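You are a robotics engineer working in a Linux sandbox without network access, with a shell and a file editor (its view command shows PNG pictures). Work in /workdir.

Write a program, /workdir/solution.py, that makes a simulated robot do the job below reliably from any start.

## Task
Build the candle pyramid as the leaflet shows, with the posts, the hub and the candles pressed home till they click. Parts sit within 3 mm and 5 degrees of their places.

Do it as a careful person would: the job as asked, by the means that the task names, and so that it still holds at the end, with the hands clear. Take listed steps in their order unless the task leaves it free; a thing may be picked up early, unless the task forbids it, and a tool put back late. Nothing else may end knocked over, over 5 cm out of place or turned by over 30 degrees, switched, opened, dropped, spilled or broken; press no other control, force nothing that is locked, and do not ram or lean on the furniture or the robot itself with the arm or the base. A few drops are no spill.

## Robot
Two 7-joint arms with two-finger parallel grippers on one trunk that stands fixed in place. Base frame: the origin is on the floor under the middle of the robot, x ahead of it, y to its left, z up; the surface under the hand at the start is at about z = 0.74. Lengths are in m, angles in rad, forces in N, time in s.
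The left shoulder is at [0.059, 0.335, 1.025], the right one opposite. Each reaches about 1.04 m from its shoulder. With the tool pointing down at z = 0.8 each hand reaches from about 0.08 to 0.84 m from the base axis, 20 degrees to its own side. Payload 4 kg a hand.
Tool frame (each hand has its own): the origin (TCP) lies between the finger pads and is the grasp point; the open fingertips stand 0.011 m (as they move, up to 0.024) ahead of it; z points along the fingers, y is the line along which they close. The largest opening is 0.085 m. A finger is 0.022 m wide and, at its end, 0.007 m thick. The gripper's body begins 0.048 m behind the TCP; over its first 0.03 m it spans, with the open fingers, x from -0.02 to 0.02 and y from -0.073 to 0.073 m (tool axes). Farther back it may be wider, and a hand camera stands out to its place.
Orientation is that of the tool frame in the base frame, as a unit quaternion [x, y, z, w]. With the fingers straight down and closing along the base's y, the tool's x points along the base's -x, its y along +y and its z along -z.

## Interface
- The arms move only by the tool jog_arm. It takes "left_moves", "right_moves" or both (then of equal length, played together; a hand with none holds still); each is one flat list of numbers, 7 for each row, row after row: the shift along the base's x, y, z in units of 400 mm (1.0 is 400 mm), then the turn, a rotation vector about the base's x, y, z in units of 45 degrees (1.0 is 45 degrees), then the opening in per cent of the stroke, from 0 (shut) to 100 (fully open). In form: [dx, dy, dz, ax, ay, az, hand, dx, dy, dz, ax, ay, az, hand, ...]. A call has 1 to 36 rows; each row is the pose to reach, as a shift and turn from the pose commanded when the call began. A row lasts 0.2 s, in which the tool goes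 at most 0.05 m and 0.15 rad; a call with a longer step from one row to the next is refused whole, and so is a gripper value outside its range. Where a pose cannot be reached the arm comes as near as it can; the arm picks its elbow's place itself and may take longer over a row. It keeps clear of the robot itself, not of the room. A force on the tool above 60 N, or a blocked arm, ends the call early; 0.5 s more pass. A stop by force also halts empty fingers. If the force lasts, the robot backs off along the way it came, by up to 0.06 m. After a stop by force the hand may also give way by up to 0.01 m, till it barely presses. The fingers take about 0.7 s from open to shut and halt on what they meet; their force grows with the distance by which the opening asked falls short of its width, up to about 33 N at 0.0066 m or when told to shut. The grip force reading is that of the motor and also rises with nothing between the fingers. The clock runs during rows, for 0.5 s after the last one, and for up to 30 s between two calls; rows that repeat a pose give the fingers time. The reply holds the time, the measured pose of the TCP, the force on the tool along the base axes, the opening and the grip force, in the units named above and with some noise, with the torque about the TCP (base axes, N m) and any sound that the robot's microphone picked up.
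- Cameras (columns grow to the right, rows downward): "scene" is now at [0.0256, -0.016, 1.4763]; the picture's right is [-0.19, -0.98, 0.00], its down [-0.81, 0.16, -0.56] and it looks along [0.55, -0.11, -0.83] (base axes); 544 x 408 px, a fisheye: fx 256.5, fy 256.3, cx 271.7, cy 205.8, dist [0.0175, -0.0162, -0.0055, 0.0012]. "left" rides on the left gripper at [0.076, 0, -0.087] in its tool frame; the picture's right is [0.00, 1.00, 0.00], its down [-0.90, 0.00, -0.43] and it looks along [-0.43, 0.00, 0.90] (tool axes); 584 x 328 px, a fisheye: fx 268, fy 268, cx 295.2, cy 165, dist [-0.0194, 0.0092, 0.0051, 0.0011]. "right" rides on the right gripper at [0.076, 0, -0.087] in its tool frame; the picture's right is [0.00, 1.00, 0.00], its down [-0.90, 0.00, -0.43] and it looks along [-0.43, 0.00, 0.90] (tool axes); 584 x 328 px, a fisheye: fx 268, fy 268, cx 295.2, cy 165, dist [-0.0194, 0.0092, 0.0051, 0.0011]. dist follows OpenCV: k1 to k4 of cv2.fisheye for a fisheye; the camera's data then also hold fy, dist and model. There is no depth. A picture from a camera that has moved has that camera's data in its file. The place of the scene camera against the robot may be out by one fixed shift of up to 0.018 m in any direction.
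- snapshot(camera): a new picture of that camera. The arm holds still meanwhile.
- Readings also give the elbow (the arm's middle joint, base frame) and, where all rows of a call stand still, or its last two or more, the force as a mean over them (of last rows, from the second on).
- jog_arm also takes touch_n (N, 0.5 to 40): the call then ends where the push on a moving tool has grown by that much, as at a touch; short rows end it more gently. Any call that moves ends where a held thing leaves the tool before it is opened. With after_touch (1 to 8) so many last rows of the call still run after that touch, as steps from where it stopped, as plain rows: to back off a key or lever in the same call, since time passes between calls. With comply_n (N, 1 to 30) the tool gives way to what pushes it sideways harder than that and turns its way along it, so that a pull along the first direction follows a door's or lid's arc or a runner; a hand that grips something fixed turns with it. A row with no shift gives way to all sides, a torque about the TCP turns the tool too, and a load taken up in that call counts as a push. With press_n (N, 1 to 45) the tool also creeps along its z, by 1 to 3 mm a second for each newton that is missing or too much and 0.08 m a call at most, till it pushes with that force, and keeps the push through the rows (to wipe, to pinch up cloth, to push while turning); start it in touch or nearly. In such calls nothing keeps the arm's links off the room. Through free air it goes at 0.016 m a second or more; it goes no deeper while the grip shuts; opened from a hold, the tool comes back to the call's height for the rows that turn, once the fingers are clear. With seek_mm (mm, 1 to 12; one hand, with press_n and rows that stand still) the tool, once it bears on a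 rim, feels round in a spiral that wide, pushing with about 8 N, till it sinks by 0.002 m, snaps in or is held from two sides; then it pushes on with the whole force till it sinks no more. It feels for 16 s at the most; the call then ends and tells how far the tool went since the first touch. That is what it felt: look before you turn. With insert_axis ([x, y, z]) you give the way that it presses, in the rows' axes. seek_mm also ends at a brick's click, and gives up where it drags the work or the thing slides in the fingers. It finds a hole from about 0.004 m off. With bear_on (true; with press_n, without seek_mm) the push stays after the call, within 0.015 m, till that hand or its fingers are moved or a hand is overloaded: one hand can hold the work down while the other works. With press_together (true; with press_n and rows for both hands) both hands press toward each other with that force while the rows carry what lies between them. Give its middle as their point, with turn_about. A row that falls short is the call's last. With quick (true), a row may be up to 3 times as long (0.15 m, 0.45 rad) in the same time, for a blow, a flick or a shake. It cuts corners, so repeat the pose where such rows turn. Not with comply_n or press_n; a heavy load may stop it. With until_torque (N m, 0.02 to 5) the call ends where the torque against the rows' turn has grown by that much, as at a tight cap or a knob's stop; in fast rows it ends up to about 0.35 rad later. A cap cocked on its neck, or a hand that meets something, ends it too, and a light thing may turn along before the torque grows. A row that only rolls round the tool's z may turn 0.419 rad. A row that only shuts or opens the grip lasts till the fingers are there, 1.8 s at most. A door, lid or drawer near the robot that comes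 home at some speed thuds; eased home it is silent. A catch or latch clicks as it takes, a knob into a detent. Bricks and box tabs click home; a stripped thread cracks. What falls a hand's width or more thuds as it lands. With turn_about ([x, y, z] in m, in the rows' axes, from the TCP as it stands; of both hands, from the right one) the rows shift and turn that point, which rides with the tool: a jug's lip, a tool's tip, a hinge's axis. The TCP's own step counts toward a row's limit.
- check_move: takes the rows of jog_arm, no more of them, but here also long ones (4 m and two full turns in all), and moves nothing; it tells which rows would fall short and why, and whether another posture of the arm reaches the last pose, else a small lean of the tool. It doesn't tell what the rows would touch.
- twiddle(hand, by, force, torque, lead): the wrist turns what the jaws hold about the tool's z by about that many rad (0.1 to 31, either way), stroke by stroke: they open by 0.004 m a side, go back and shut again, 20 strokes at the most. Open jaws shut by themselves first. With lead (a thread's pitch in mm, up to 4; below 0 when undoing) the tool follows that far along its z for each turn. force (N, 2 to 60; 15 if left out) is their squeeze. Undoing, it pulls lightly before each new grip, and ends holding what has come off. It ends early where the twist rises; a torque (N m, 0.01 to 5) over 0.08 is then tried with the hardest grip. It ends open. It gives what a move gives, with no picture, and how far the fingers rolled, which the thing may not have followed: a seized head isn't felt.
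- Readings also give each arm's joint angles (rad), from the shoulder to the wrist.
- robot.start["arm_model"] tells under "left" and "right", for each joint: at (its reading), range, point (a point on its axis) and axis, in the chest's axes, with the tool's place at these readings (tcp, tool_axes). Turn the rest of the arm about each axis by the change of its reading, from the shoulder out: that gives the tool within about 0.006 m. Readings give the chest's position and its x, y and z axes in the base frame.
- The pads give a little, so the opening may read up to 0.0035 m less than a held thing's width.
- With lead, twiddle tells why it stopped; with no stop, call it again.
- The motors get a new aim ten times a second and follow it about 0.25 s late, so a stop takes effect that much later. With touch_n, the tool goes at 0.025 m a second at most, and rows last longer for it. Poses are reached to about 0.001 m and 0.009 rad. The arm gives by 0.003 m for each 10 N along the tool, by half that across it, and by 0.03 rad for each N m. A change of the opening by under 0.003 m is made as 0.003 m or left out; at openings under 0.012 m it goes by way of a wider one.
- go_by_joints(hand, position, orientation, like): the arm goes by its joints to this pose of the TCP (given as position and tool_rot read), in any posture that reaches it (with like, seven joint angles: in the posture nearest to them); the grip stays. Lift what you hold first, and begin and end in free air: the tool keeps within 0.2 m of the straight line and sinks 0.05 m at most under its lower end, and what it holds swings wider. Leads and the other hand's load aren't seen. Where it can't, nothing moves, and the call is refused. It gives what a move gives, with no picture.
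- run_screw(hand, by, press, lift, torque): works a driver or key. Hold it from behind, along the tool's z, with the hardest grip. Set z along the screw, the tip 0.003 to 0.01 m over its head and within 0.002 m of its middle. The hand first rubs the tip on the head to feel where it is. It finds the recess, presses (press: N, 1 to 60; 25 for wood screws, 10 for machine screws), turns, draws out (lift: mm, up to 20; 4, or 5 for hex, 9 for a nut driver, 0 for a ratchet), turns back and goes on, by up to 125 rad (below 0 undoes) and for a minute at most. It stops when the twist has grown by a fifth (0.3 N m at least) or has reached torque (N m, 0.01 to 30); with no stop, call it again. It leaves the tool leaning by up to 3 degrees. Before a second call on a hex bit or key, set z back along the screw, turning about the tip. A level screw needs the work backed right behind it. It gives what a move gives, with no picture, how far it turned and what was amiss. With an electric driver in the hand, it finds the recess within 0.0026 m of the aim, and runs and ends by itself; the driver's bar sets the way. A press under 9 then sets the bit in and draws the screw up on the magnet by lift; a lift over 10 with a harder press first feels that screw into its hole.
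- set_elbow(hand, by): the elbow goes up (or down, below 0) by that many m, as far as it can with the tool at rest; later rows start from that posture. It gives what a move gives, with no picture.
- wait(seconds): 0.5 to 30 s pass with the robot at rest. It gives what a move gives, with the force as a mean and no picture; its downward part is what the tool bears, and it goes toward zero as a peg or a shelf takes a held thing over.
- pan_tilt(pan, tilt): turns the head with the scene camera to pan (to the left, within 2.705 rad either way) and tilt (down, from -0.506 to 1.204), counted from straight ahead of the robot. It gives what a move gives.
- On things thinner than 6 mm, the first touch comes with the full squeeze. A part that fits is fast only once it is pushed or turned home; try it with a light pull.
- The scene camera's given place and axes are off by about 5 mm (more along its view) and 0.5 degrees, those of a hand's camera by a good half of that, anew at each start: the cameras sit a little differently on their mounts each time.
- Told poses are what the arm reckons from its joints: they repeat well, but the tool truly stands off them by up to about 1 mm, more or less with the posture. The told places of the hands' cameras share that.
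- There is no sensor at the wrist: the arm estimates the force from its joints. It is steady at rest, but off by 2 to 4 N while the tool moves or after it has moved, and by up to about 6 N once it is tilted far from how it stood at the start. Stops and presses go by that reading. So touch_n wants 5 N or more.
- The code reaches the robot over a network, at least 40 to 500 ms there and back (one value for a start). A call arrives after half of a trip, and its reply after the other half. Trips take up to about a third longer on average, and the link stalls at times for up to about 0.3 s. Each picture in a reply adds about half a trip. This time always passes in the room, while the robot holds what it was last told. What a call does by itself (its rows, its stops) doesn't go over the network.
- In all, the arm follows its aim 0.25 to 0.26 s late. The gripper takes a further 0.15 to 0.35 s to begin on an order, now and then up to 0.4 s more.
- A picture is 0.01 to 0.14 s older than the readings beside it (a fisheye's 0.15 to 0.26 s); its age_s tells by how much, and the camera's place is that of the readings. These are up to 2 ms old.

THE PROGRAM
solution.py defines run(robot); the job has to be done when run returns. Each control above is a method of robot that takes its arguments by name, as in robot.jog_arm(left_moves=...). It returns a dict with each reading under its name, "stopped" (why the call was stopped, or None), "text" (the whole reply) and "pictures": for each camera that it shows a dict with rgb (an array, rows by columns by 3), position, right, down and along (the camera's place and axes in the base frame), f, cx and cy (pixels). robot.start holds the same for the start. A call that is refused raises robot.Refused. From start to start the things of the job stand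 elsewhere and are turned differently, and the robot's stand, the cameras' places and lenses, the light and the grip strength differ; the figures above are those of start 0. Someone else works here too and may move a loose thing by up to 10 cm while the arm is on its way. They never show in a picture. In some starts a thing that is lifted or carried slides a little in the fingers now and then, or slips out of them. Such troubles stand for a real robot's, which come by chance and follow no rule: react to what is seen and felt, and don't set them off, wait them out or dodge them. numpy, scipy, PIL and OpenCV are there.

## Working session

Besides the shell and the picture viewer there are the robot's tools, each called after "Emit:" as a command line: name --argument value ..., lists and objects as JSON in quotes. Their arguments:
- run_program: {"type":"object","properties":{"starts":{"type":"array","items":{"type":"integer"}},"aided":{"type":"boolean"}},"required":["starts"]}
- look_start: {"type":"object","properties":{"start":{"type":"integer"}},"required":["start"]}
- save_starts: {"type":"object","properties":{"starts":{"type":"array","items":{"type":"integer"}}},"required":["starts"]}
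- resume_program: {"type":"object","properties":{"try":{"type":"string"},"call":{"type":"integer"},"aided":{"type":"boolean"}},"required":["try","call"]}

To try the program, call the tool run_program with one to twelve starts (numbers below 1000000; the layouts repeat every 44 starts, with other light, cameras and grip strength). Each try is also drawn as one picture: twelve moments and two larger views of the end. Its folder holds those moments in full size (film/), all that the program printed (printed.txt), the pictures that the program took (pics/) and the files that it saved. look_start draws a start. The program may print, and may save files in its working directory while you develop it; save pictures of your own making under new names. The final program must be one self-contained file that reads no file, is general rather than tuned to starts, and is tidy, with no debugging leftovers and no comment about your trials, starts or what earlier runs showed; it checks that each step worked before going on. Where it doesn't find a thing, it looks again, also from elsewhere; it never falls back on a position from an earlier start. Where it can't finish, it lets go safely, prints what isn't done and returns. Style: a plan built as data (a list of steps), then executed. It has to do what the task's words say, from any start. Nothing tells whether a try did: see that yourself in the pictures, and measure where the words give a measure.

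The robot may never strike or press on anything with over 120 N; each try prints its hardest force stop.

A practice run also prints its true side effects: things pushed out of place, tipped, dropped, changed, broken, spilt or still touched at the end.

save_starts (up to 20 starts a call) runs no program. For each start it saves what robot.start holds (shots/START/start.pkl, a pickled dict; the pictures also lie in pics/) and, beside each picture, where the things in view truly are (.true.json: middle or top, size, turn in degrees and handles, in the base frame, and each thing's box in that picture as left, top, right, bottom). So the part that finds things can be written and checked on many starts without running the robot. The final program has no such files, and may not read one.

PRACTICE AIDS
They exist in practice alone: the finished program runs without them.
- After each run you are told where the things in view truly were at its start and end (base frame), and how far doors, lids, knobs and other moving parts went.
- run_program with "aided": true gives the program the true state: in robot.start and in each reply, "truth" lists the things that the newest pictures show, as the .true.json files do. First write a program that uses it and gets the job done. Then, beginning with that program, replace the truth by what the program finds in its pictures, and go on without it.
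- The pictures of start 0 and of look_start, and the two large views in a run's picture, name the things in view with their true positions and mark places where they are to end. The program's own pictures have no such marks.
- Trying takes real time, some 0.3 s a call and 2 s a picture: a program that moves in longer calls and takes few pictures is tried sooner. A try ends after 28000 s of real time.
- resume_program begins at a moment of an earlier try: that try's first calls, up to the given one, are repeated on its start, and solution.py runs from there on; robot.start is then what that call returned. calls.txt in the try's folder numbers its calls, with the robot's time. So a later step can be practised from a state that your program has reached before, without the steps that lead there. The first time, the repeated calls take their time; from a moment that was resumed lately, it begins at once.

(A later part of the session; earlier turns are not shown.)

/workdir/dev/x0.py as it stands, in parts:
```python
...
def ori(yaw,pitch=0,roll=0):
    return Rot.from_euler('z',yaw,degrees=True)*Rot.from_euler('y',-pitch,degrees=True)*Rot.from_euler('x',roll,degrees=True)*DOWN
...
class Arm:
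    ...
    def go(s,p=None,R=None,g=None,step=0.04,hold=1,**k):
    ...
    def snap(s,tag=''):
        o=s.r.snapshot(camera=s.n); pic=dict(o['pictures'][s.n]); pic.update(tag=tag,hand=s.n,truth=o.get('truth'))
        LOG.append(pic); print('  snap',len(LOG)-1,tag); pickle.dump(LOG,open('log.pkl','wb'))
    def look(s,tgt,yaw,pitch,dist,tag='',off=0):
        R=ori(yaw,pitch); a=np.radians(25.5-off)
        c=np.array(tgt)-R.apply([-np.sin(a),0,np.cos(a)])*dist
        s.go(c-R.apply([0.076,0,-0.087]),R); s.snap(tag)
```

Emit:
run_program --starts '[0]'

```text
start 0: the program ran to its end; ended at 67 s after 46 calls; force stops 0; side effects: none; picture: runs/005_start0/film.png
truly, at the start (base frame, m): pyramid base middle [0.598, -0.113, 0.759], turned -82.0 degrees; stage spindle middle [0.772, 0.177, 0.841], turned -163.0 degrees; snowman middle [0.412, 0.009, 0.771], turned -18.0 degrees; fir tree middle [0.424, 0.243, 0.77], turned 26.0 degrees; fir tree middle [0.382, 0.122, 0.77], turned -101.0 degrees; cross beam middle [0.351, -0.116, 0.746], turned 88.0 degrees; wooden vane middle [0.411, -0.267, 0.759], turned 114.0 degrees; wooden vane middle [0.391, -0.516, 0.747], turned -86.0 degrees; wooden vane middle [0.423, -0.4, 0.764], turned 0.0 degrees; wooden vane middle [0.48, -0.531, 0.747], turned -70.0 degrees; wooden vane middle [0.618, -0.307, 0.747], turned -131.0 degrees; wooden vane middle [0.683, -0.462, 0.747], turned -140.0 degrees; turned post middle [0.61, 0.27, 0.827], turned -90.0 degrees; turned post middle [0.61, 0.215, 0.827], turned -90.0 degrees; vane hub middle [0.513, 0.103, 0.758], turned 173.0 degrees; red candle middle [0.498, 0.35, 0.781], turned -94.0 degrees
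truly, at the end (base frame, m): pyramid base middle [0.598, -0.113, 0.759], turned -82.0 degrees; stage spindle middle [0.772, 0.177, 0.841], turned -163.0 degrees; snowman middle [0.412, 0.009, 0.771], turned -18.0 degrees; fir tree middle [0.424, 0.243, 0.77], turned 26.0 degrees; fir tree middle [0.382, 0.122, 0.77], turned -101.0 degrees; cross beam middle [0.351, -0.116, 0.746], turned 88.0 degrees; wooden vane middle [0.411, -0.267, 0.759], turned 114.0 degrees; wooden vane middle [0.391, -0.516, 0.747], turned -86.0 degrees; wooden vane middle [0.423, -0.4, 0.764], turned 0.0 degrees; wooden vane middle [0.48, -0.531, 0.747], turned -70.0 degrees; wooden vane middle [0.618, -0.307, 0.747], turned -131.0 degrees; wooden vane middle [0.683, -0.462, 0.747], turned -140.0 degrees; turned post middle [0.61, 0.27, 0.827], turned -90.0 degrees; turned post middle [0.61, 0.215, 0.827], turned -90.0 degrees; vane hub middle [0.513, 0.103, 0.758], turned 173.0 degrees; red candle middle [0.498, 0.35, 0.781], turned -94.0 degrees
 1.4, 0.9]  []
left 32.9 [ 0.55  -0.113  0.95 ] err [-0.1  0.4 -0.9] [0.1 0.  0.1] [0.597, 1.014, -0.541, 0.606, 0.454, 1.592, 2.246] 0.0851 [1.1, 1.2, -0.4]  []
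left 34.4 [ 0.6109 -0.113   0.8733] err [-0.5 -0.3 -0.1] [0.1 0.  0. ] [0.609, 1.236, -0.504, 0.33, 0.476, 1.616, 2.374] 0.0851 [1.1, 0.2, 0.3]  []
  snap 6 base
left 37.1 [ 0.55  -0.113  0.95 ] err [-0.6  0.1  0.4] [ 0.  -0.3  0. ] [0.632, 0.991, -0.393, 0.614, 0.328, 1.571, 1.241] 0.0851 [-2.0, -0.8, 0.3]  []
left 38.5 [ 0.6044 -0.1019  0.8733] err [-0.2 -0.  -0.9] [ 0.1 -0.1 -0.1] [0.593, 1.155, -0.372, 0.497, 0.342, 1.518, 1.328] 0.0851 [0.1, 0.4, -1.0]  []
  snap 7 base
left 41.2 [ 0.55  -0.113  0.95 ] err [0.  0.  0.3] [-0.1  0.1 -0. ] [0.67, 0.977, -0.227, 0.613, 0.185, 1.562, 0.246] 0.0851 [0.0, -1.0, -1.4]  []
left 42.6 [ 0.5916 -0.1019  0.8733] err [ 0.  -0.1 -0.5] [-0.1  0.2 -0. ] [0.625, 1.101, -0.218, 0.592, 0.192, 1.459, 0.302] 0.0851 [0.2, 0.2, -0.6]  []
  snap 8 base
left 45.3 [ 0.55  -0.113  0.95 ] err [-0.6 -0.4  0.5] [-0.1  0.2  0.1] [0.719, 0.97, -0.047, 0.611, 0.037, 1.562, -0.749] 0.0851 [0.3, -0.3, -0.1]  []
left 46.6 [ 0.5851 -0.113   0.8733] err [-0.1 -0.2 -0.2] [0.  0.2 0. ] [0.688, 1.101, -0.044, 0.574, 0.035, 1.47, -0.71] 0.0851 [0.7, 1.1, 2.6]  []
  snap 9 base
left 49.3 [ 0.55  -0.113  0.95 ] err [-0.1 -0.1  0.4] [0.3 0.  0.1] [0.771, 0.967, 0.131, 0.614, -0.106, 1.566, -1.744] 0.0851 [-0.7, 0.5, 0.7]  []
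left 50.8 [ 0.5916 -0.1241  0.8733] err [-0.5 -0.3  0.1] [-0.1 -0.1  0. ] [0.731, 1.148, 0.131, 0.466, -0.12, 1.529, -1.721] 0.0851 [0.6, -0.4, 0.4]  []
  snap 10 base
left 53.5 [ 0.55  -0.113  0.95 ] err [-0.4  0.1  0.2] [ 0.  -0.2 -0. ] [0.805, 0.962, 0.248, 0.635, -0.201, 1.557, -2.754] 0.0851 [0.4, 0.2, 0.0]  []
left 55.1 [ 0.6044 -0.1241  0.8733] err [-0.1  0.6  0. ] [-0.  -0.3 -0.1] [0.731, 1.204, 0.244, 0.344, -0.225, 1.6, -2.742] 0.0851 [1.1, -0.8, 0.0]  []
  snap 11 base
left 57.7 [ 0.5   -0.113  1.   ] err [-0.7 -0.2  0.5] [-0.  -0.  -0.1] [0.819, 0.826, 0.089, 0.745, -0.066, 1.573, -1.803] 0.0851 [2.2, 0.0, 0.6]  []
left 60.3 [ 0.5   -0.113  1.   ] err [-0.6 -0.4  0.3] [ 0.2  0.1 -0.1] [0.754, 0.836, -0.101, 0.731, 0.077, 1.58, -0.82] 0.0851 [-0.6, 0.1, 0.3]  []
left 63.7 [ 0.5   -0.113  1.   ] err [-0.4 -0.3  0.3] [ 0.1  0.1 -0.1] [0.663, 0.859, -0.382, 0.73, 0.286, 1.592, 0.658] 0.0851 [-0.2, -0.6, -0.4]  []
left 67.1 [ 0.5   -0.113  1.   ] err [-0.1 -0.2 -0.7] [-0.2  0.   0. ] [0.585, 0.895, -0.649, 0.733, 0.49, 1.616, 2.14] 0.0851 [0.8, 0.1, -0.5]  []
```

```bash
cd /workdir; head -32 runs/005_start0/printed.txt | grep -v snap | cut -c1-150; python3 - <<'E'
import json,numpy as np
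from collections import defaultdict
SL=np.array([.059,.335]);SR=np.array([.059,-.335])
for s in range(20):
    T={}
    for c in ['scene','right','left']:
        for t in json.load(open(f'/workdir/shots/{s}/pics/000_{c}.true.json'))['things']:
            T[(t['name'],tuple(t['centre']))]=t
    D=defaultdict(list)
    for t in T.values(): D[t['name']].append(np.array(t['centre'][:2]))
    d=lambda n,S:'%.2f'%max(np.linalg.norm(p-S) for p in D[n])
    print(s,'base',D['pyramid base'][0],'L/R:',*[f"{n.split()[-1]} {d(n,SL)}/{d(n,SR)}" for n in ['pyramid base','stage spindle','turned post','red candle','vane hub','cross beam','snowman','fir tree','wooden vane']])
E
```

```text
right 1.6 [ 0.55  -0.113  0.95 ] err [-0.4  0.5 -0.5] [0.  0.  0.1] [0.01, 0.744, -0.791, 1.297, 0.522, 1.309, 2.346] 0.0851 [0.6, 1.2, 1.2]  []
right 3.0 [ 0.6109 -0.113   0.8733] err [-0.3 -0.3 -0.5] [0.  0.1 0.1] [0.049, 0.932, -0.724, 1.168, 0.595, 1.248, 2.396] 0.0851 [-0.3, 2.0, 1.1]  []
right 5.7 [ 0.55  -0.113  0.95 ] err [ 0.1  0.  -0.3] [ 0.2 -0.  -0.3] [-0.159, 1.065, -1.485, 1.293, 1.063, 1.63, 3.056] 0.0851 [2.2, 1.0, 0.6]  []
right 7.7 [ 0.6044 -0.1019  0.8733] err [-0.4 -1.9 -1.4] [ 0.   0.2 -0.8] [-0.049, 1.504, -1.957, 1.171, 1.658, 1.951, 3.056] 0.0851 [0.5, 0.9, 0.5]  
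right 8.6 [ 0.55  -0.113  0.95 ] err [ 54.1   9.2 -77.8] [ -0.    0.2 -60.8] [-0.049, 1.503, -1.957, 1.171, 1.658, 1.951, 3.056] 0.0851 [0.6, 0.4, 0.6
right 9.4 [ 0.5916 -0.1019  0.8733] err [14.7 -1.7 -4.5] [  0.1   0.2 -60.8] [-0.049, 1.508, -1.951, 1.166, 1.66, 1.944, 3.061] 0.0851 [1.2, 0.1, 2.0]
right 10.3 [ 0.55  -0.113  0.95 ] err [ 56.2   9.3 -81.4] [-1.000e-01  1.000e-01 -1.208e+02] [-0.049, 1.508, -1.951, 1.168, 1.66, 1.944, 3.061] 0.0851
right 11.1 [ 0.5851 -0.113   0.8733] err [22.6  8.1 -9.3] [-1.000e-01  1.000e-01 -1.213e+02] [-0.052, 1.513, -1.944, 1.168, 1.663, 1.936, 3.058] 0.085
right 12.0 [ 0.55  -0.113  0.95 ] err [ 57.7   8.1 -86. ] [ 2.000e-01 -1.000e-01  1.787e+02] [-0.052, 1.513, -1.944, 1.168, 1.663, 1.936, 3.056] 0.085
right 12.8 [ 0.5916 -0.1241  0.8733] err [ 18.3  17.6 -13. ] [ 2.000e-01 -1.000e-01  1.787e+02] [-0.056, 1.517, -1.939, 1.166, 1.665, 1.93, 3.063] 0.0
right 13.6 [ 0.55  -0.113  0.95 ] err [ 59.8   6.6 -89.8] [2.000e-01 1.000e-01 1.187e+02] [-0.056, 1.517, -1.939, 1.166, 1.665, 1.93, 3.063] 0.0851 [1
right 14.4 [ 0.6044 -0.1241  0.8733] err [  6.5  16.6 -15.5] [  0.3  -0.  118.2] [-0.063, 1.51, -1.916, 1.164, 1.651, 1.911, 3.058] 0.0851 [-0.2, 0.6,
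right 17.1 [ 0.5   -0.113  1.   ] err [  5.8  16.8 -14.9] [  0.3   0.  118.4] [-0.138, 1.075, -1.667, 1.349, 1.096, 1.758, 1.833] 0.0851 [1.9, 1.0, -0
right 19.6 [ 0.5   -0.113  1.   ] err [  6.5  16.6 -15.4] [-1.000e-01  0.000e+00  1.183e+02] [-0.145, 0.958, -1.482, 1.353, 0.956, 1.623, 0.867] 0.085
right 23.0 [ 0.5   -0.113  1.   ] err [  6.9  16.8 -14.9] [ -0.2   0.2 118.4] [-0.093, 0.782, -1.161, 1.349, 0.71, 1.456, -0.536] 0.0851 [-0.2, 1.2, 0
right 26.4 [ 0.5   -0.113  1.   ] err [  6.5  16.8 -15. ] [  0.3  -0.  118.2] [0.049, 0.63, -0.77, 1.354, 0.433, 1.33, -1.901] 0.0851 [0.9, 0.0, 1.6] 
right 28.8 [ 0.45 -0.4   1.  ] err [  5.9  16.3 -15.6] [ 1.000e-01 -0.000e+00  1.184e+02] [-0.759, 0.408, -0.867, 1.714, 0.333, 1.178, -1.274] 0.0851 
left 30.9 [0.45 0.   1.05] err [ 0.1 -0.4 -0.2] [0.2 0.  0.1] [0.361, 0.571, -0.639, 1.175, 0.33, 1.497, 2.194] 0.0851 [-1.1, 1.4, 0.9]  []
left 32.9 [ 0.55  -0.113  0.95 ] err [-0.1  0.4 -0.9] [0.1 0.  0.1] [0.597, 1.014, -0.541, 0.606, 0.454, 1.592, 2.246] 0.0851 [1.1, 1.2, -0.4]  []
left 34.4 [ 0.6109 -0.113   0.8733] err [-0.5 -0.3 -0.1] [0.1 0.  0. ] [0.609, 1.236, -0.504, 0.33, 0.476, 1.616, 2.374] 0.0851 [1.1, 0.2, 0.3]  []
left 37.1 [ 0.55  -0.113  0.95 ] err [-0.6  0.1  0.4] [ 0.  -0.3  0. ] [0.632, 0.991, -0.393, 0.614, 0.328, 1.571, 1.241] 0.0851 [-2.0, -0.8, 0.3]  []
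left 38.5 [ 0.6044 -0.1019  0.8733] err [-0.2 -0.  -0.9] [ 0.1 -0.1 -0.1] [0.593, 1.155, -0.372, 0.497, 0.342, 1.518, 1.328] 0.0851 [0.1, 0.4, -1.0]  
left 41.2 [ 0.55  -0.113  0.95 ] err [0.  0.  0.3] [-0.1  0.1 -0. ] [0.67, 0.977, -0.227, 0.613, 0.185, 1.562, 0.246] 0.0851 [0.0, -1.0, -1.4]  []
left 42.6 [ 0.5916 -0.1019  0.8733] err [ 0.  -0.1 -0.5] [-0.1  0.2 -0. ] [0.625, 1.101, -0.218, 0.592, 0.192, 1.459, 0.302] 0.0851 [0.2, 0.2, -0.6]  
0 base [ 0.598 -0.113] L/R: base 0.70/0.58 spindle 0.73/0.88 post 0.56/0.82 candle 0.44/0.81 hub 0.51/0.63 beam 0.54/0.36 snowman 0.48/0.49 tree 0.39/0.68 vane 1.01/0.64
1 base [0.565 0.023] L/R: base 0.59/0.62 spindle 0.70/0.92 post 0.53/0.88 candle 0.47/0.94 hub 0.41/0.71 beam 0.44/0.47 snowman 0.34/0.77 tree 0.61/1.02 vane 0.83/0.61
2 base [ 0.61 -0.04] L/R: base 0.67/0.63 spindle 0.60/0.76 post 0.59/0.88 candle 0.48/0.86 hub 0.46/0.62 beam 0.53/0.47 snowman 0.72/0.83 tree 0.72/1.02 vane 0.97/0.65
3 base [ 0.597 -0.1  ] L/R: base 0.69/0.59 spindle 0.60/0.73 post 0.60/0.86 candle 0.43/0.77 hub 0.47/0.57 beam 0.48/0.43 snowman 0.50/0.73 tree 0.48/0.87 vane 0.96/0.62
4 base [0.533 0.008] L/R: base 0.58/0.59 spindle 0.71/0.91 post 0.55/0.91 candle 0.41/0.86 hub 0.43/0.66 beam 0.44/0.47 snowman 0.35/0.75 tree 0.52/0.95 vane 0.85/0.61
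5 base [ 0.628 -0.135] L/R: base 0.74/0.60 spindle 0.73/0.86 post 0.62/0.81 candle 0.48/0.78 hub 0.55/0.61 beam 0.57/0.45 snowman 0.70/0.40 tree 0.49/0.65 vane 1.05/0.68
6 base [0.598 0.063] L/R: base 0.60/0.67 spindle 0.63/0.93 post 0.53/0.94 candle 0.45/0.90 hub 0.33/0.71 beam 0.42/0.57 snowman 0.31/0.62 tree 0.35/0.80 vane 0.88/0.61
7 base [ 0.517 -0.131] L/R: base 0.65/0.50 spindle 0.60/0.68 post 0.51/0.74 candle 0.39/0.71 hub 0.35/0.55 beam 0.47/0.36 snowman 0.60/0.33 tree 0.46/0.84 vane 0.99/0.57
8 base [ 0.616 -0.092] L/R: base 0.70/0.61 spindle 0.66/0.75 post 0.63/0.85 candle 0.46/0.78 hub 0.44/0.57 beam 0.62/0.47 snowman 0.58/0.40 tree 0.54/0.86 vane 0.96/0.60
9 base [0.652 0.023] L/R: base 0.67/0.69 spindle 0.63/0.83 post 0.64/0.95 candle 0.54/0.91 hub 0.44/0.82 beam 0.53/0.51 snowman 0.48/0.70 tree 0.77/1.08 vane 0.98/0.71
10 base [ 0.56 -0.04] L/R: base 0.63/0.58 spindle 0.62/0.86 post 0.56/0.89 candle 0.39/0.80 hub 0.46/0.62 beam 0.48/0.43 snowman 0.76/0.68 tree 0.37/0.67 vane 0.97/0.62
11 base [0.645 0.012] L/R: base 0.67/0.68 spindle 0.36/0.74 post 0.64/0.97 candle 0.46/0.89 hub 0.53/0.75 beam 0.53/0.52 snowman 0.57/0.85 tree 0.40/0.84 vane 0.96/0.75
12 base [0.64  0.015] L/R: base 0.66/0.68 spindle 0.58/0.82 post 0.59/0.94 candle 0.46/0.86 hub 0.35/0.79 beam 0.44/0.56 snowman 0.50/0.46 tree 0.58/0.63 vane 0.98/0.65
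13 base [0.487 0.02 ] L/R: base 0.53/0.56 spindle 0.61/0.91 post 0.50/0.92 candle 0.34/0.84 hub 0.38/0.64 beam 0.38/0.48 snowman 0.25/0.63 tree 0.31/0.73 vane 0.82/0.57
14 base [ 0.673 -0.099] L/R: base 0.75/0.66 spindle 0.75/0.84 post 0.71/0.91 candle 0.61/0.89 hub 0.53/0.76 beam 0.59/0.55 snowman 0.47/0.84 tree 0.68/0.67 vane 1.10/0.79
15 base [0.7  0.02] L/R: base 0.71/0.73 spindle 0.89/1.06 post 0.66/0.99 candle 0.53/0.90 hub 0.57/0.75 beam 0.50/0.62 snowman 0.65/0.53 tree 0.47/0.87 vane 1.00/0.76
16 base [0.51 0.01] L/R: base 0.56/0.57 spindle 0.53/0.79 post 0.51/0.89 candle 0.40/0.84 hub 0.30/0.82 beam 0.42/0.44 snowman 0.71/0.67 tree 0.42/0.72 vane 0.88/0.58
17 base [0.656 0.022] L/R: base 0.67/0.70 spindle 0.74/1.09 post 0.63/0.94 candle 0.54/0.91 hub 0.45/0.87 beam 0.53/0.56 snowman 0.43/0.77 tree 0.84/0.97 vane 0.96/0.73
18 base [ 0.654 -0.143] L/R: base 0.76/0.63 spindle 0.82/0.93 post 0.67/0.86 candle 0.52/0.79 hub 0.60/0.64 beam 0.66/0.48 snowman 0.49/0.57 tree 0.62/0.75 vane 1.02/0.70
19 base [ 0.542 -0.146] L/R: base 0.68/0.52 spindle 0.29/0.63 post 0.52/0.73 candle 0.39/0.71 hub 0.49/0.53 beam 0.57/0.36 snowman 0.39/0.50 tree 0.51/0.84 vane 1.01/0.52
```

```bash
cd /workdir/dev; cat > cam0.py <<'E'
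import numpy as np, cv2, pickle
from scipy.spatial.transform import Rotation as Rot
from scipy.optimize import least_squares
class Cam:
    def __init__(s,pic,cal=np.zeros(6)):
        s.pic=pic; s.rgb=pic['rgb']
        R=np.array([pic['right'],pic['down'],pic['along']]).T
        u,_,v=np.linalg.svd(R); R=u@v
        s.R=R@Rot.from_rotvec(cal[3:]).as_matrix(); s.p=np.array(pic['position'])+R@cal[:3]
        s.f=np.array([pic['f'],pic['fy']]); s.c=np.array([pic['cx'],pic['cy']]); s.k=np.array(pic['dist'])
    def proj(s,P):
        q=(np.asarray(P)-s.p)@s.R; r=np.hypot(q[...,0],q[...,1])+1e-12; t=np.arctan2(r,q[...,2]); t2=t*t
        d=t*(1+t2*(s.k[0]+t2*(s.k[1]+t2*(s.k[2]+t2*s.k[3]))))
        return q[...,:2]*(d/r)[...,None]*s.f+s.c
    def ray(s,uv):
        m=(np.asarray(uv,float)-s.c)/s.f; d=np.linalg.norm(m,axis=-1)+1e-12; t=d.copy()
        for _ in range(8):
            t2=t*t; t=d/(1+t2*(s.k[0]+t2*(s.k[1]+t2*(s.k[2]+t2*s.k[3]))))
        return np.concatenate([m*(np.sin(t)/d)[...,None],np.cos(t)[...,None]],-1)@s.R.T
    def onz(s,uv,z):
        r=s.ray(uv); return s.p+r*((z-s.p[2])/r[...,2])[...,None]
def blob(c,uv,r=7):
    g=c.rgb[...,0].astype(float)
    for it in range(4):
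        x,y=np.round(uv).astype(int)
        if not(r<x<g.shape[1]-r-1 and r<y<g.shape[0]-r-1): return None
        w=g[y-r:y+r+1,x-r:x+r+1]; lo=np.percentile(w,2); hi=np.percentile(w,75)
        if lo>0.4*hi: return None
        m=np.clip((0.75*(hi-lo)-(w-lo))/(0.5*(hi-lo)),0,1)
        Y,X=np.mgrid[y-r:y+r+1,x-r:x+r+1]; uv=np.array([(m*X).sum(),(m*Y).sum()])/m.sum()
    return uv
E
cat > t1.py <<'E'
from cam0 import *
L=pickle.load(open('../runs/005_start0/log.pkl','rb'))
a=np.radians(-82); ax=np.array([np.cos(a),np.sin(a),0]); B=np.array([0.598,-0.113,0.76])
b=np.radians(88); bx=np.array([np.cos(b),np.sin(b),0]); Bm=np.array([0.351,-0.116,0.752])
P0=np.array([B-0.07*ax,B,B+0.07*ax,Bm-0.07*bx,Bm,Bm+0.07*bx])
for hand in ('left','right'):
  pics=[p for p in L if p['hand']==hand]
  obs=[]
  for i,p in enumerate(pics):
    c=Cam(p)
    for j,P in enumerate(P0[:3]):
        uv=blob(c,c.proj(P),10)
        if uv is not None: obs.append((i,j,uv))
  def res(x):
    cs=[Cam(p,x[:6]) for p in pics]; P=x[6:].reshape(-1,3)
    return np.concatenate([cs[i].proj(P[j])-uv for i,j,uv in obs]+[x[:3]/0.003*0.2,x[3:6]/0.005*0.2])
  r=least_squares(res,np.r_[np.zeros(6),P0[:3].ravel()],loss='soft_l1',f_scale=0.3)
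  print(hand,len(obs),(r.x[:6]*1000).round(2)); print(r.x[6:].reshape(-1,3).round(4)); print(r.fun[:-6].reshape(-1,2).round(2).T)
  print(np.sqrt(np.diag(np.linalg.inv(r.jac.T@r.jac)))[:9]*200)
E
python3 t1.py
```

```text
left 18 [ 5.07  1.   -1.41  1.28 -0.5   0.01]
[[ 0.5877 -0.0429  0.7639]
 [ 0.5979 -0.1122  0.7643]
 [ 0.6079 -0.1811  0.7645]]
[[-0.34 -0.57 -0.43  0.18  0.25  0.27 -0.26 -0.27 -0.21  0.3   0.4   0.2
   0.05 -0.04 -0.14 -0.07  0.12  0.3 ]
 [ 1.11  1.48  1.68 -0.31 -0.31 -0.12  0.47  0.17 -0.09  0.02  0.13  0.38
  -0.1  -0.12 -0.1  -0.41 -0.38 -0.49]]
[0.77920124 2.95474997 3.17528738 3.46144486 3.8024606  4.751085
 0.60697649 3.38746818 9.92101577]
right 18 [-2.63 -1.21 -0.62 -1.85 -1.12 -0.47]
[[ 0.5885 -0.0471  0.769 ]
 [ 0.5976 -0.1131  0.7693]
 [ 0.6064 -0.1789  0.77  ]]
[[-0.04  0.03  0.02  0.05 -0.09  0.06  0.06  0.08  0.13 -0.11 -0.15 -0.15
   0.08  0.11 -0.21 -0.11  0.04  0.15]
 [-0.06  0.02  0.03 -0.03 -0.07  0.09 -0.01  0.02  0.07  0.03 -0.07 -0.22
   0.48  0.33  0.11 -0.2  -0.15 -0.12]]
[0.93168736 1.72078881 2.80107871 3.7762757  4.6247572  4.72396571
 0.41173147 0.87602214 3.87871413]
```

```bash
cd /workdir/dev; cat > e2.py <<'E'
def run(robot):
    R=Arm(robot,'right'); L=Arm(robot,'left')
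    B=np.array([0.598,-0.113,0.764])
    for yaw,pitch,d in ((0,0,0.3),(0,0,0.17),(-20,30,0.2),(-20,48,0.2),(-90,20,0.25),(-180,-20,0.3),(-180,0,0.2),(-270,10,0.2),(-290,45,0.2)):
        R.look(B,yaw,pitch,d,'base',off=8)
    R.snap('base2')
    R.go((0.5,-0.25,0.95),ori(-200)); R.go((0.5,-0.25,0.95),ori(-120))
    V=np.array([0.628,-0.295,0.747])
    for yaw,pitch in ((-40,-25),(-40,15),(-40,45),(-130,20),(-220,15),(-220,35),(-310,35)):
        R.look(V,yaw,pitch,0.135,'vane lying',off=12)
    R.go((0.5,-0.4,0.95),ori(-270))
    V=np.array([0.41,-0.40,0.765])
    for yaw,pitch in ((-270,50),(-180,-25),(-90,45),(-20,40)):
        R.look(V,yaw,pitch,0.135,'vane rack',off=12)
    R.go((0.45,-0.3,1.0),ori(-10))
    def show(name,p,yaw,pitch,g0,lens):
        p=np.array(p); up=np.array([p[0],p[1],max(p[2]+0.08,0.97)])
        L.go(up,ori(yaw,pitch),g=g0); L.go(p,step=0.02); L.go(g=0,hold=0); L.snap(name+' gripped'); L.go(up+[0,0,0.03],step=0.02); L.snap(name+' held')
        L.go((0.42,0.1,1.05),ori(180,0)); L.go((0.42,0.0,1.0),ori(270,40)); L.go((0.42,0.0,0.93),ori(270,85))
        for l in lens:
            R.look((0.42,-l,0.93),-10,-10,0.15 if name!='spindle' else 0.2,name,off=15)
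        R.look((0.42,-lens[-1],0.93),-10,0,0.25,name,off=15)
        R.go((0.45,-0.35,1.05),ori(-10)); R.go(R=ori(-100)); R.go(R=ori(-200));R.go(R=ori(-270))
        R.look((0.42,-lens[-1],0.93),-270,30,0.17,name+' end',off=10)
        R.go((0.45,-0.35,1.05),ori(-200)); R.go(R=ori(-100)); R.go(R=ori(-10))
        L.go((0.42,0.0,1.0),ori(270,40));L.go((0.42,0.1,1.05),ori(180,0))
        L.go(up+[0,0,0.03],ori(yaw,pitch)); L.go(p+[0,0,0.03]); L.go(p+[0,0,0.0005],step=0.005); L.go(g=g0); L.snap(name+' back'); L.go(up)
    show('post',(0.61,0.215,0.895),90,0,60,[0.0,0.07,0.13])
    show('candle',(0.498,0.35,0.812),90,0,50,[0.04])
    show('hub',(0.513,0.103,0.782),90,0,50,[0.03])
    show('snowman',(0.412,0.009,0.805),90,0,60,[0.04])
    show('tree',(0.382,0.122,0.79),90,0,60,[0.03])
    show('spindle',(0.772,0.177,0.915),25,15,60,[0.0,0.09,0.16])
E
cat x0.py e2.py > ../solution.py
```

```text
(no output)
```

Emit:
run_program --starts '[0]' --aided true

```text
start 0: the program ran to its end; ended at 445 s after 233 calls; force stops 0; side effects: none; picture: runs/006_start0/film.png
truly, at the start (base frame, m): pyramid base middle [0.598, -0.113, 0.759], turned -82.0 degrees; stage spindle middle [0.772, 0.177, 0.841], turned -163.0 degrees; snowman middle [0.412, 0.009, 0.771], turned -18.0 degrees; fir tree middle [0.424, 0.243, 0.77], turned 26.0 degrees; fir tree middle [0.382, 0.122, 0.77], turned -101.0 degrees; cross beam middle [0.351, -0.116, 0.746], turned 88.0 degrees; wooden vane middle [0.411, -0.267, 0.759], turned 114.0 degrees; wooden vane middle [0.391, -0.516, 0.747], turned -86.0 degrees; wooden vane middle [0.423, -0.4, 0.764], turned 0.0 degrees; wooden vane middle [0.48, -0.531, 0.747], turned -70.0 degrees; wooden vane middle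 [0.618, -0.307, 0.747], turned -131.0 degrees; wooden vane middle [0.683, -0.462, 0.747], turned -140.0 degrees; turned post middle [0.61, 0.27, 0.827], turned -90.0 degrees; turned post middle [0.61, 0.215, 0.827], turned -90.0 degrees; vane hub middle [0.513, 0.103, 0.758], turned 173.0 degrees; red candle middle [0.498, 0.35, 0.781], turned -94.0 degrees
truly, at the end (base frame, m): pyramid base middle [0.598, -0.113, 0.759], turned -82.0 degrees; stage spindle middle [0.773, 0.176, 0.841], turned -163.0 degrees; snowman middle [0.412, 0.009, 0.772], turned -18.0 degrees; fir tree middle [0.424, 0.243, 0.77], turned 26.0 degrees; fir tree middle [0.382, 0.122, 0.77], turned -101.0 degrees; cross beam middle [0.351, -0.116, 0.746], turned 88.0 degrees; wooden vane middle [0.411, -0.267, 0.759], turned 114.0 degrees; wooden vane middle [0.391, -0.516, 0.747], turned -86.0 degrees; wooden vane middle [0.423, -0.4, 0.764], turned 0.0 degrees; wooden vane middle [0.48, -0.531, 0.747], turned -70.0 degrees; wooden vane middle [0.618, -0.307, 0.747], turned -131.0 degrees; wooden vane middle [0.683, -0.462, 0.747], turned -140.0 degrees; turned post middle [0.61, 0.27, 0.827], turned -90.0 degrees; turned post middle [0.61, 0.216, 0.827], turned -90.0 degrees; vane hub middle [0.513, 0.103, 0.758], turned 173.0 degrees; red candle middle [0.498, 0.351, 0.781], turned -95.0 degrees
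68, 1.71, 2.056] 0.0851 [0.9, 2.1, 0.7]  []
  snap 57 spindle
right 405.0 [ 0.45   -0.1653  1.0888] err [8.5 0.5 7.5] [-24.6  -9.  -33.8] [0.951, 0.461, 0.508, 1.239, 0.192, 1.679, 1.902] 0.0851 [2.7, 1.8, 0.6]  []
  snap 58 spindle
right 406.9 [ 0.45 -0.35  1.05] err [8.1 0.5 7.2] [-24.8  -9.  -33.5] [0.728, 0.281, 0.583, 1.634, 0.305, 1.335, 2.131] 0.0851 [2.3, 1.4, 1.9]  []
right 410.3 [ 0.45 -0.35  1.05] err [8.7 0.5 6.6] [ -9.1  24.7 -33.6] [0.426, 0.658, 0.899, 1.183, -0.298, 1.925, 1.216] 0.0851 [0.6, 1.7, -0.3]  []
right 413.8 [ 0.45 -0.35  1.05] err [8.1 1.1 7.4] [ 26.3   4.6 -33.4] [0.442, 0.449, 1.23, 1.637, -0.768, 1.676, -0.079] 0.0851 [0.7, 0.4, 0.1]  []
right 416.6 [ 0.45 -0.35  1.05] err [8.6 1.5 6.9] [ 13.  -23.1 -33.6] [1.215, 0.574, 2.086, 2.016, -0.942, 1.314, -1.07] 0.0851 [0.5, 0.3, 1.4]  []
right 418.4 [ 0.42   -0.1719  1.0118] err [8.1 0.9 7. ] [ 13.2  -3.  -40.5] [1.368, 0.536, 1.96, 2.306, -1.293, 1.398, -1.141] 0.0851 [0.3, -0.4, 0.3]  []
  snap 59 spindle end
right 421.5 [ 0.45 -0.35  1.05] err [8.6 0.4 7.3] [ 26.1   4.7 -33.6] [0.452, 0.459, 1.253, 1.635, -0.777, 1.686, -0.072] 0.0851 [-0.8, 1.4, -1.3]  []
right 425.1 [ 0.45 -0.35  1.05] err [8.8 0.4 7.1] [ -9.1  24.7 -33.6] [0.368, 0.625, 0.763, 1.178, -0.243, 1.909, 1.148] 0.0851 [1.2, 0.9, -0.3]  []
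right 428.5 [ 0.45 -0.35  1.05] err [9.1 1.2 7.9] [-24.8  -8.8 -33.6] [0.642, 0.276, 0.471, 1.623, 0.332, 1.351, 2.101] 0.0851 [1.5, 0.7, 1.0]  []
left 430.7 [0.42 0.   1.  ] err [-0.1 -0.4  0.2] [ 0.1 -0.1 -0. ] [0.302, 0.318, -0.059, 1.894, -0.878, 0.871, -1.356] 0.008 [-0.2, -2.2, 0.3]  []
left 434.1 [0.42 0.1  1.05] err [0.1 0.1 0.4] [ 0.   0.1 -0.2] [0.45, 0.298, -0.157, 1.492, 0.047, 1.354, -0.607] 0.008 [-0.7, -0.8, 1.0]  []
left 439.1 [0.772 0.177 1.025] err [-0.1  0.2  0.5] [ 0.2 -0.1  0.1] [0.239, 1.07, -0.464, 0.225, 0.613, 1.679, 2.4] 0.008 [-0.5, 0.7, -0.3]  []
left 440.4 [0.772 0.177 0.945] err [-0.2  0.  -0.3] [ 0.2 -0.   0.2] [0.164, 1.028, -0.468, 0.607, 0.602, 1.391, 2.258] 0.008 [-0.6, -0.8, -1.2]  []
left 442.4 [0.772  0.177  0.9155] err [-0.3 -0.3 -0.2] [ 0.2 -0.1  0.1] [0.155, 1.04, -0.463, 0.679, 0.607, 1.316, 2.229] 0.008 [0.0, -1.1, 0.6]  []
left 443.9 [0.772  0.177  0.9155] err [-0.1 -0.4  0.3] [ 0.2 -0.1  0.2] [0.155, 1.04, -0.463, 0.677, 0.607, 1.316, 2.229] 0.0517 [0.0, -1.1, 1.1]  []
  snap 60 spindle back
left 445.2 [0.772 0.177 0.995] err [-0.3 -0.5  0.2] [ 0.1 -0.2  0.1] [0.201, 1.03, -0.459, 0.424, 0.588, 1.543, 2.33] 0.0517 [-0.9, 1.1, 0.3]  []
```

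```bash
cd /workdir; python3 - <<'E'
import re
for l in open('runs/006_start0/printed.txt'):
    if 'snap' in l: print(l.strip(),end='; '); continue
    m=re.search(r'err \[(.*?)\] \[(.*?)\]',l)
    e=[float(x) for x in m.group(1).split()]
    h=l.split()[0]
    prev=globals().get(h,[0,0,0]); globals()[h]=e
    if max(abs(a-b) for a,b in zip(e,prev))>2: print('\n',l[:170])
E
cd dev; cat > show.py <<'E'
import sys,pickle,cv2,numpy as np
# show.py run out scale cols idx...
L=pickle.load(open(sys.argv[1]+'/log.pkl','rb')); sc=float(sys.argv[3]); cols=int(sys.argv[4]); ims=[]
for i in sys.argv[5:]:
    crop=None
    if ':' in i: i,c=i.split(':'); crop=[int(x) for x in c.split(',')]
    p=L[int(i)]; a=p['rgb'][...,::-1]
    if crop: a=a[crop[1]:crop[3],crop[0]:crop[2]]
    a=cv2.resize(a,None,fx=sc,fy=sc,interpolation=cv2.INTER_CUBIC if sc>=1 else cv2.INTER_AREA); cv2.putText(a,i+' '+p['tag'],(4,14),0,0.5,(0,255,255),1); ims.append(a)
h=max(a.shape[0] for a in ims); w=max(a.shape[1] for a in ims)
ims=[np.pad(a,((0,h-a.shape[0]),(0,w-a.shape[1]),(0,0))) for a in ims]
while len(ims)%cols: ims.append(ims[0]*0)
cv2.imwrite(sys.argv[2],np.vstack([np.hstack(ims[i:i+cols]) for i in range(0,len(ims),cols)]))
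E
python3 show.py ../runs/006_start0 ../v/a.png 0.75 4 $(seq 10 37)
```

```text
snap 0 base; snap 1 base; snap 2 base; snap 3 base; snap 4 base; snap 5 base; snap 6 base; snap 7 base; snap 8 base; snap 9 base2; snap 10 vane lying; snap 11 vane lying; snap 12 vane lying; snap 13 vane lying; snap 14 vane lying; snap 15 vane lying; snap 16 vane lying; snap 17 vane rack; 
 right 55.3 [ 0.351  -0.4     0.7863] err [ 9.7 -1.2  7.2] [  9.6   9.6 -13. ] [-0.185, 0.473, 0.307, 2.534, -1.775, 0.335, 1.934] 0.0851 [0.1, 1.7, 0.4]  []

snap 18 vane rack; snap 19 vane rack; snap 20 vane rack; snap 21 post gripped; snap 22 post held; snap 23 post; snap 24 post; snap 25 post; snap 26 post; snap 27 post end; snap 28 post back; snap 29 candle gripped; snap 30 candle held; snap 31 candle; snap 32 candle; snap 33 candle end; snap 34 candle back; snap 35 hub gripped; snap 36 hub held; snap 37 hub; snap 38 hub; snap 39 hub end; snap 40 hub back; snap 41 snowman gripped; snap 42 snowman held; snap 43 snowman; snap 44 snowman; snap 45 snowman end; snap 46 snowman back; snap 47 tree gripped; snap 48 tree held; snap 49 tree; snap 50 tree; snap 51 tree end; snap 52 tree back; snap 53 spindle gripped; snap 54 spindle held; snap 55 spindle; snap 56 spindle; snap 57 spindle; snap 58 spindle; snap 59 spindle end; snap 60 spindle back; 
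```

View /workdir/v/a.png

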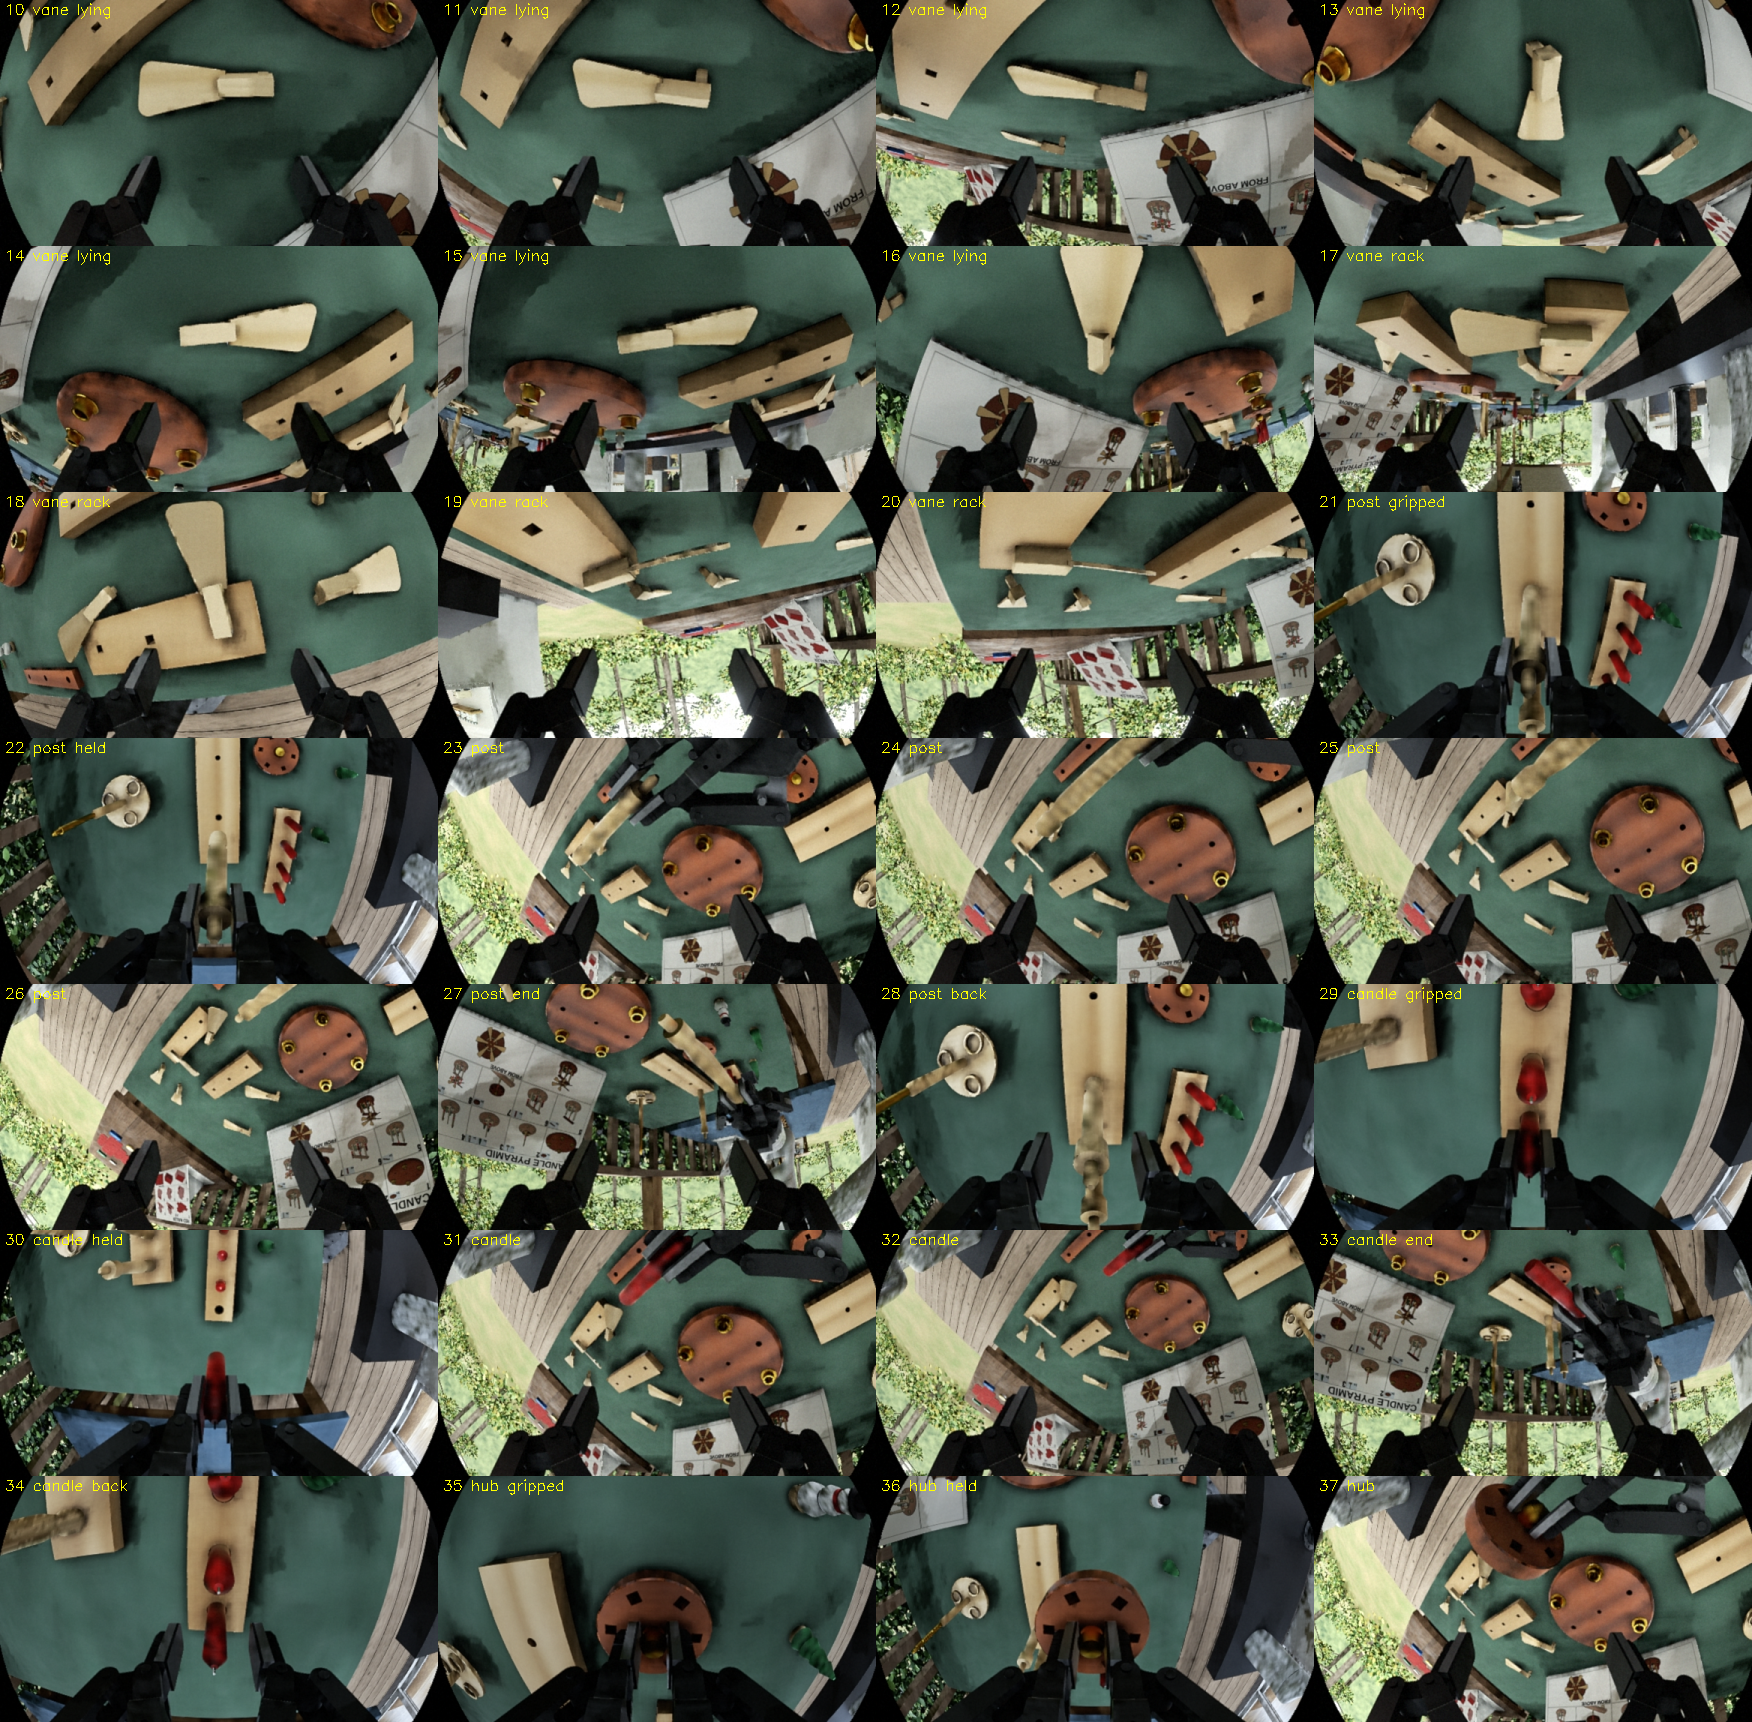

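```bash
cd /workdir/dev; python3 show.py ../runs/006_start0 ../v/a.png 3.5 2 10:165,55,395,175 11:165,55,395,175 12:165,55,395,175 13:165,45,395,195 14:215,55,445,175 15:215,55,445,175 17:165,40,395,175 19:165,45,395,165
```

```text
(no output)
```

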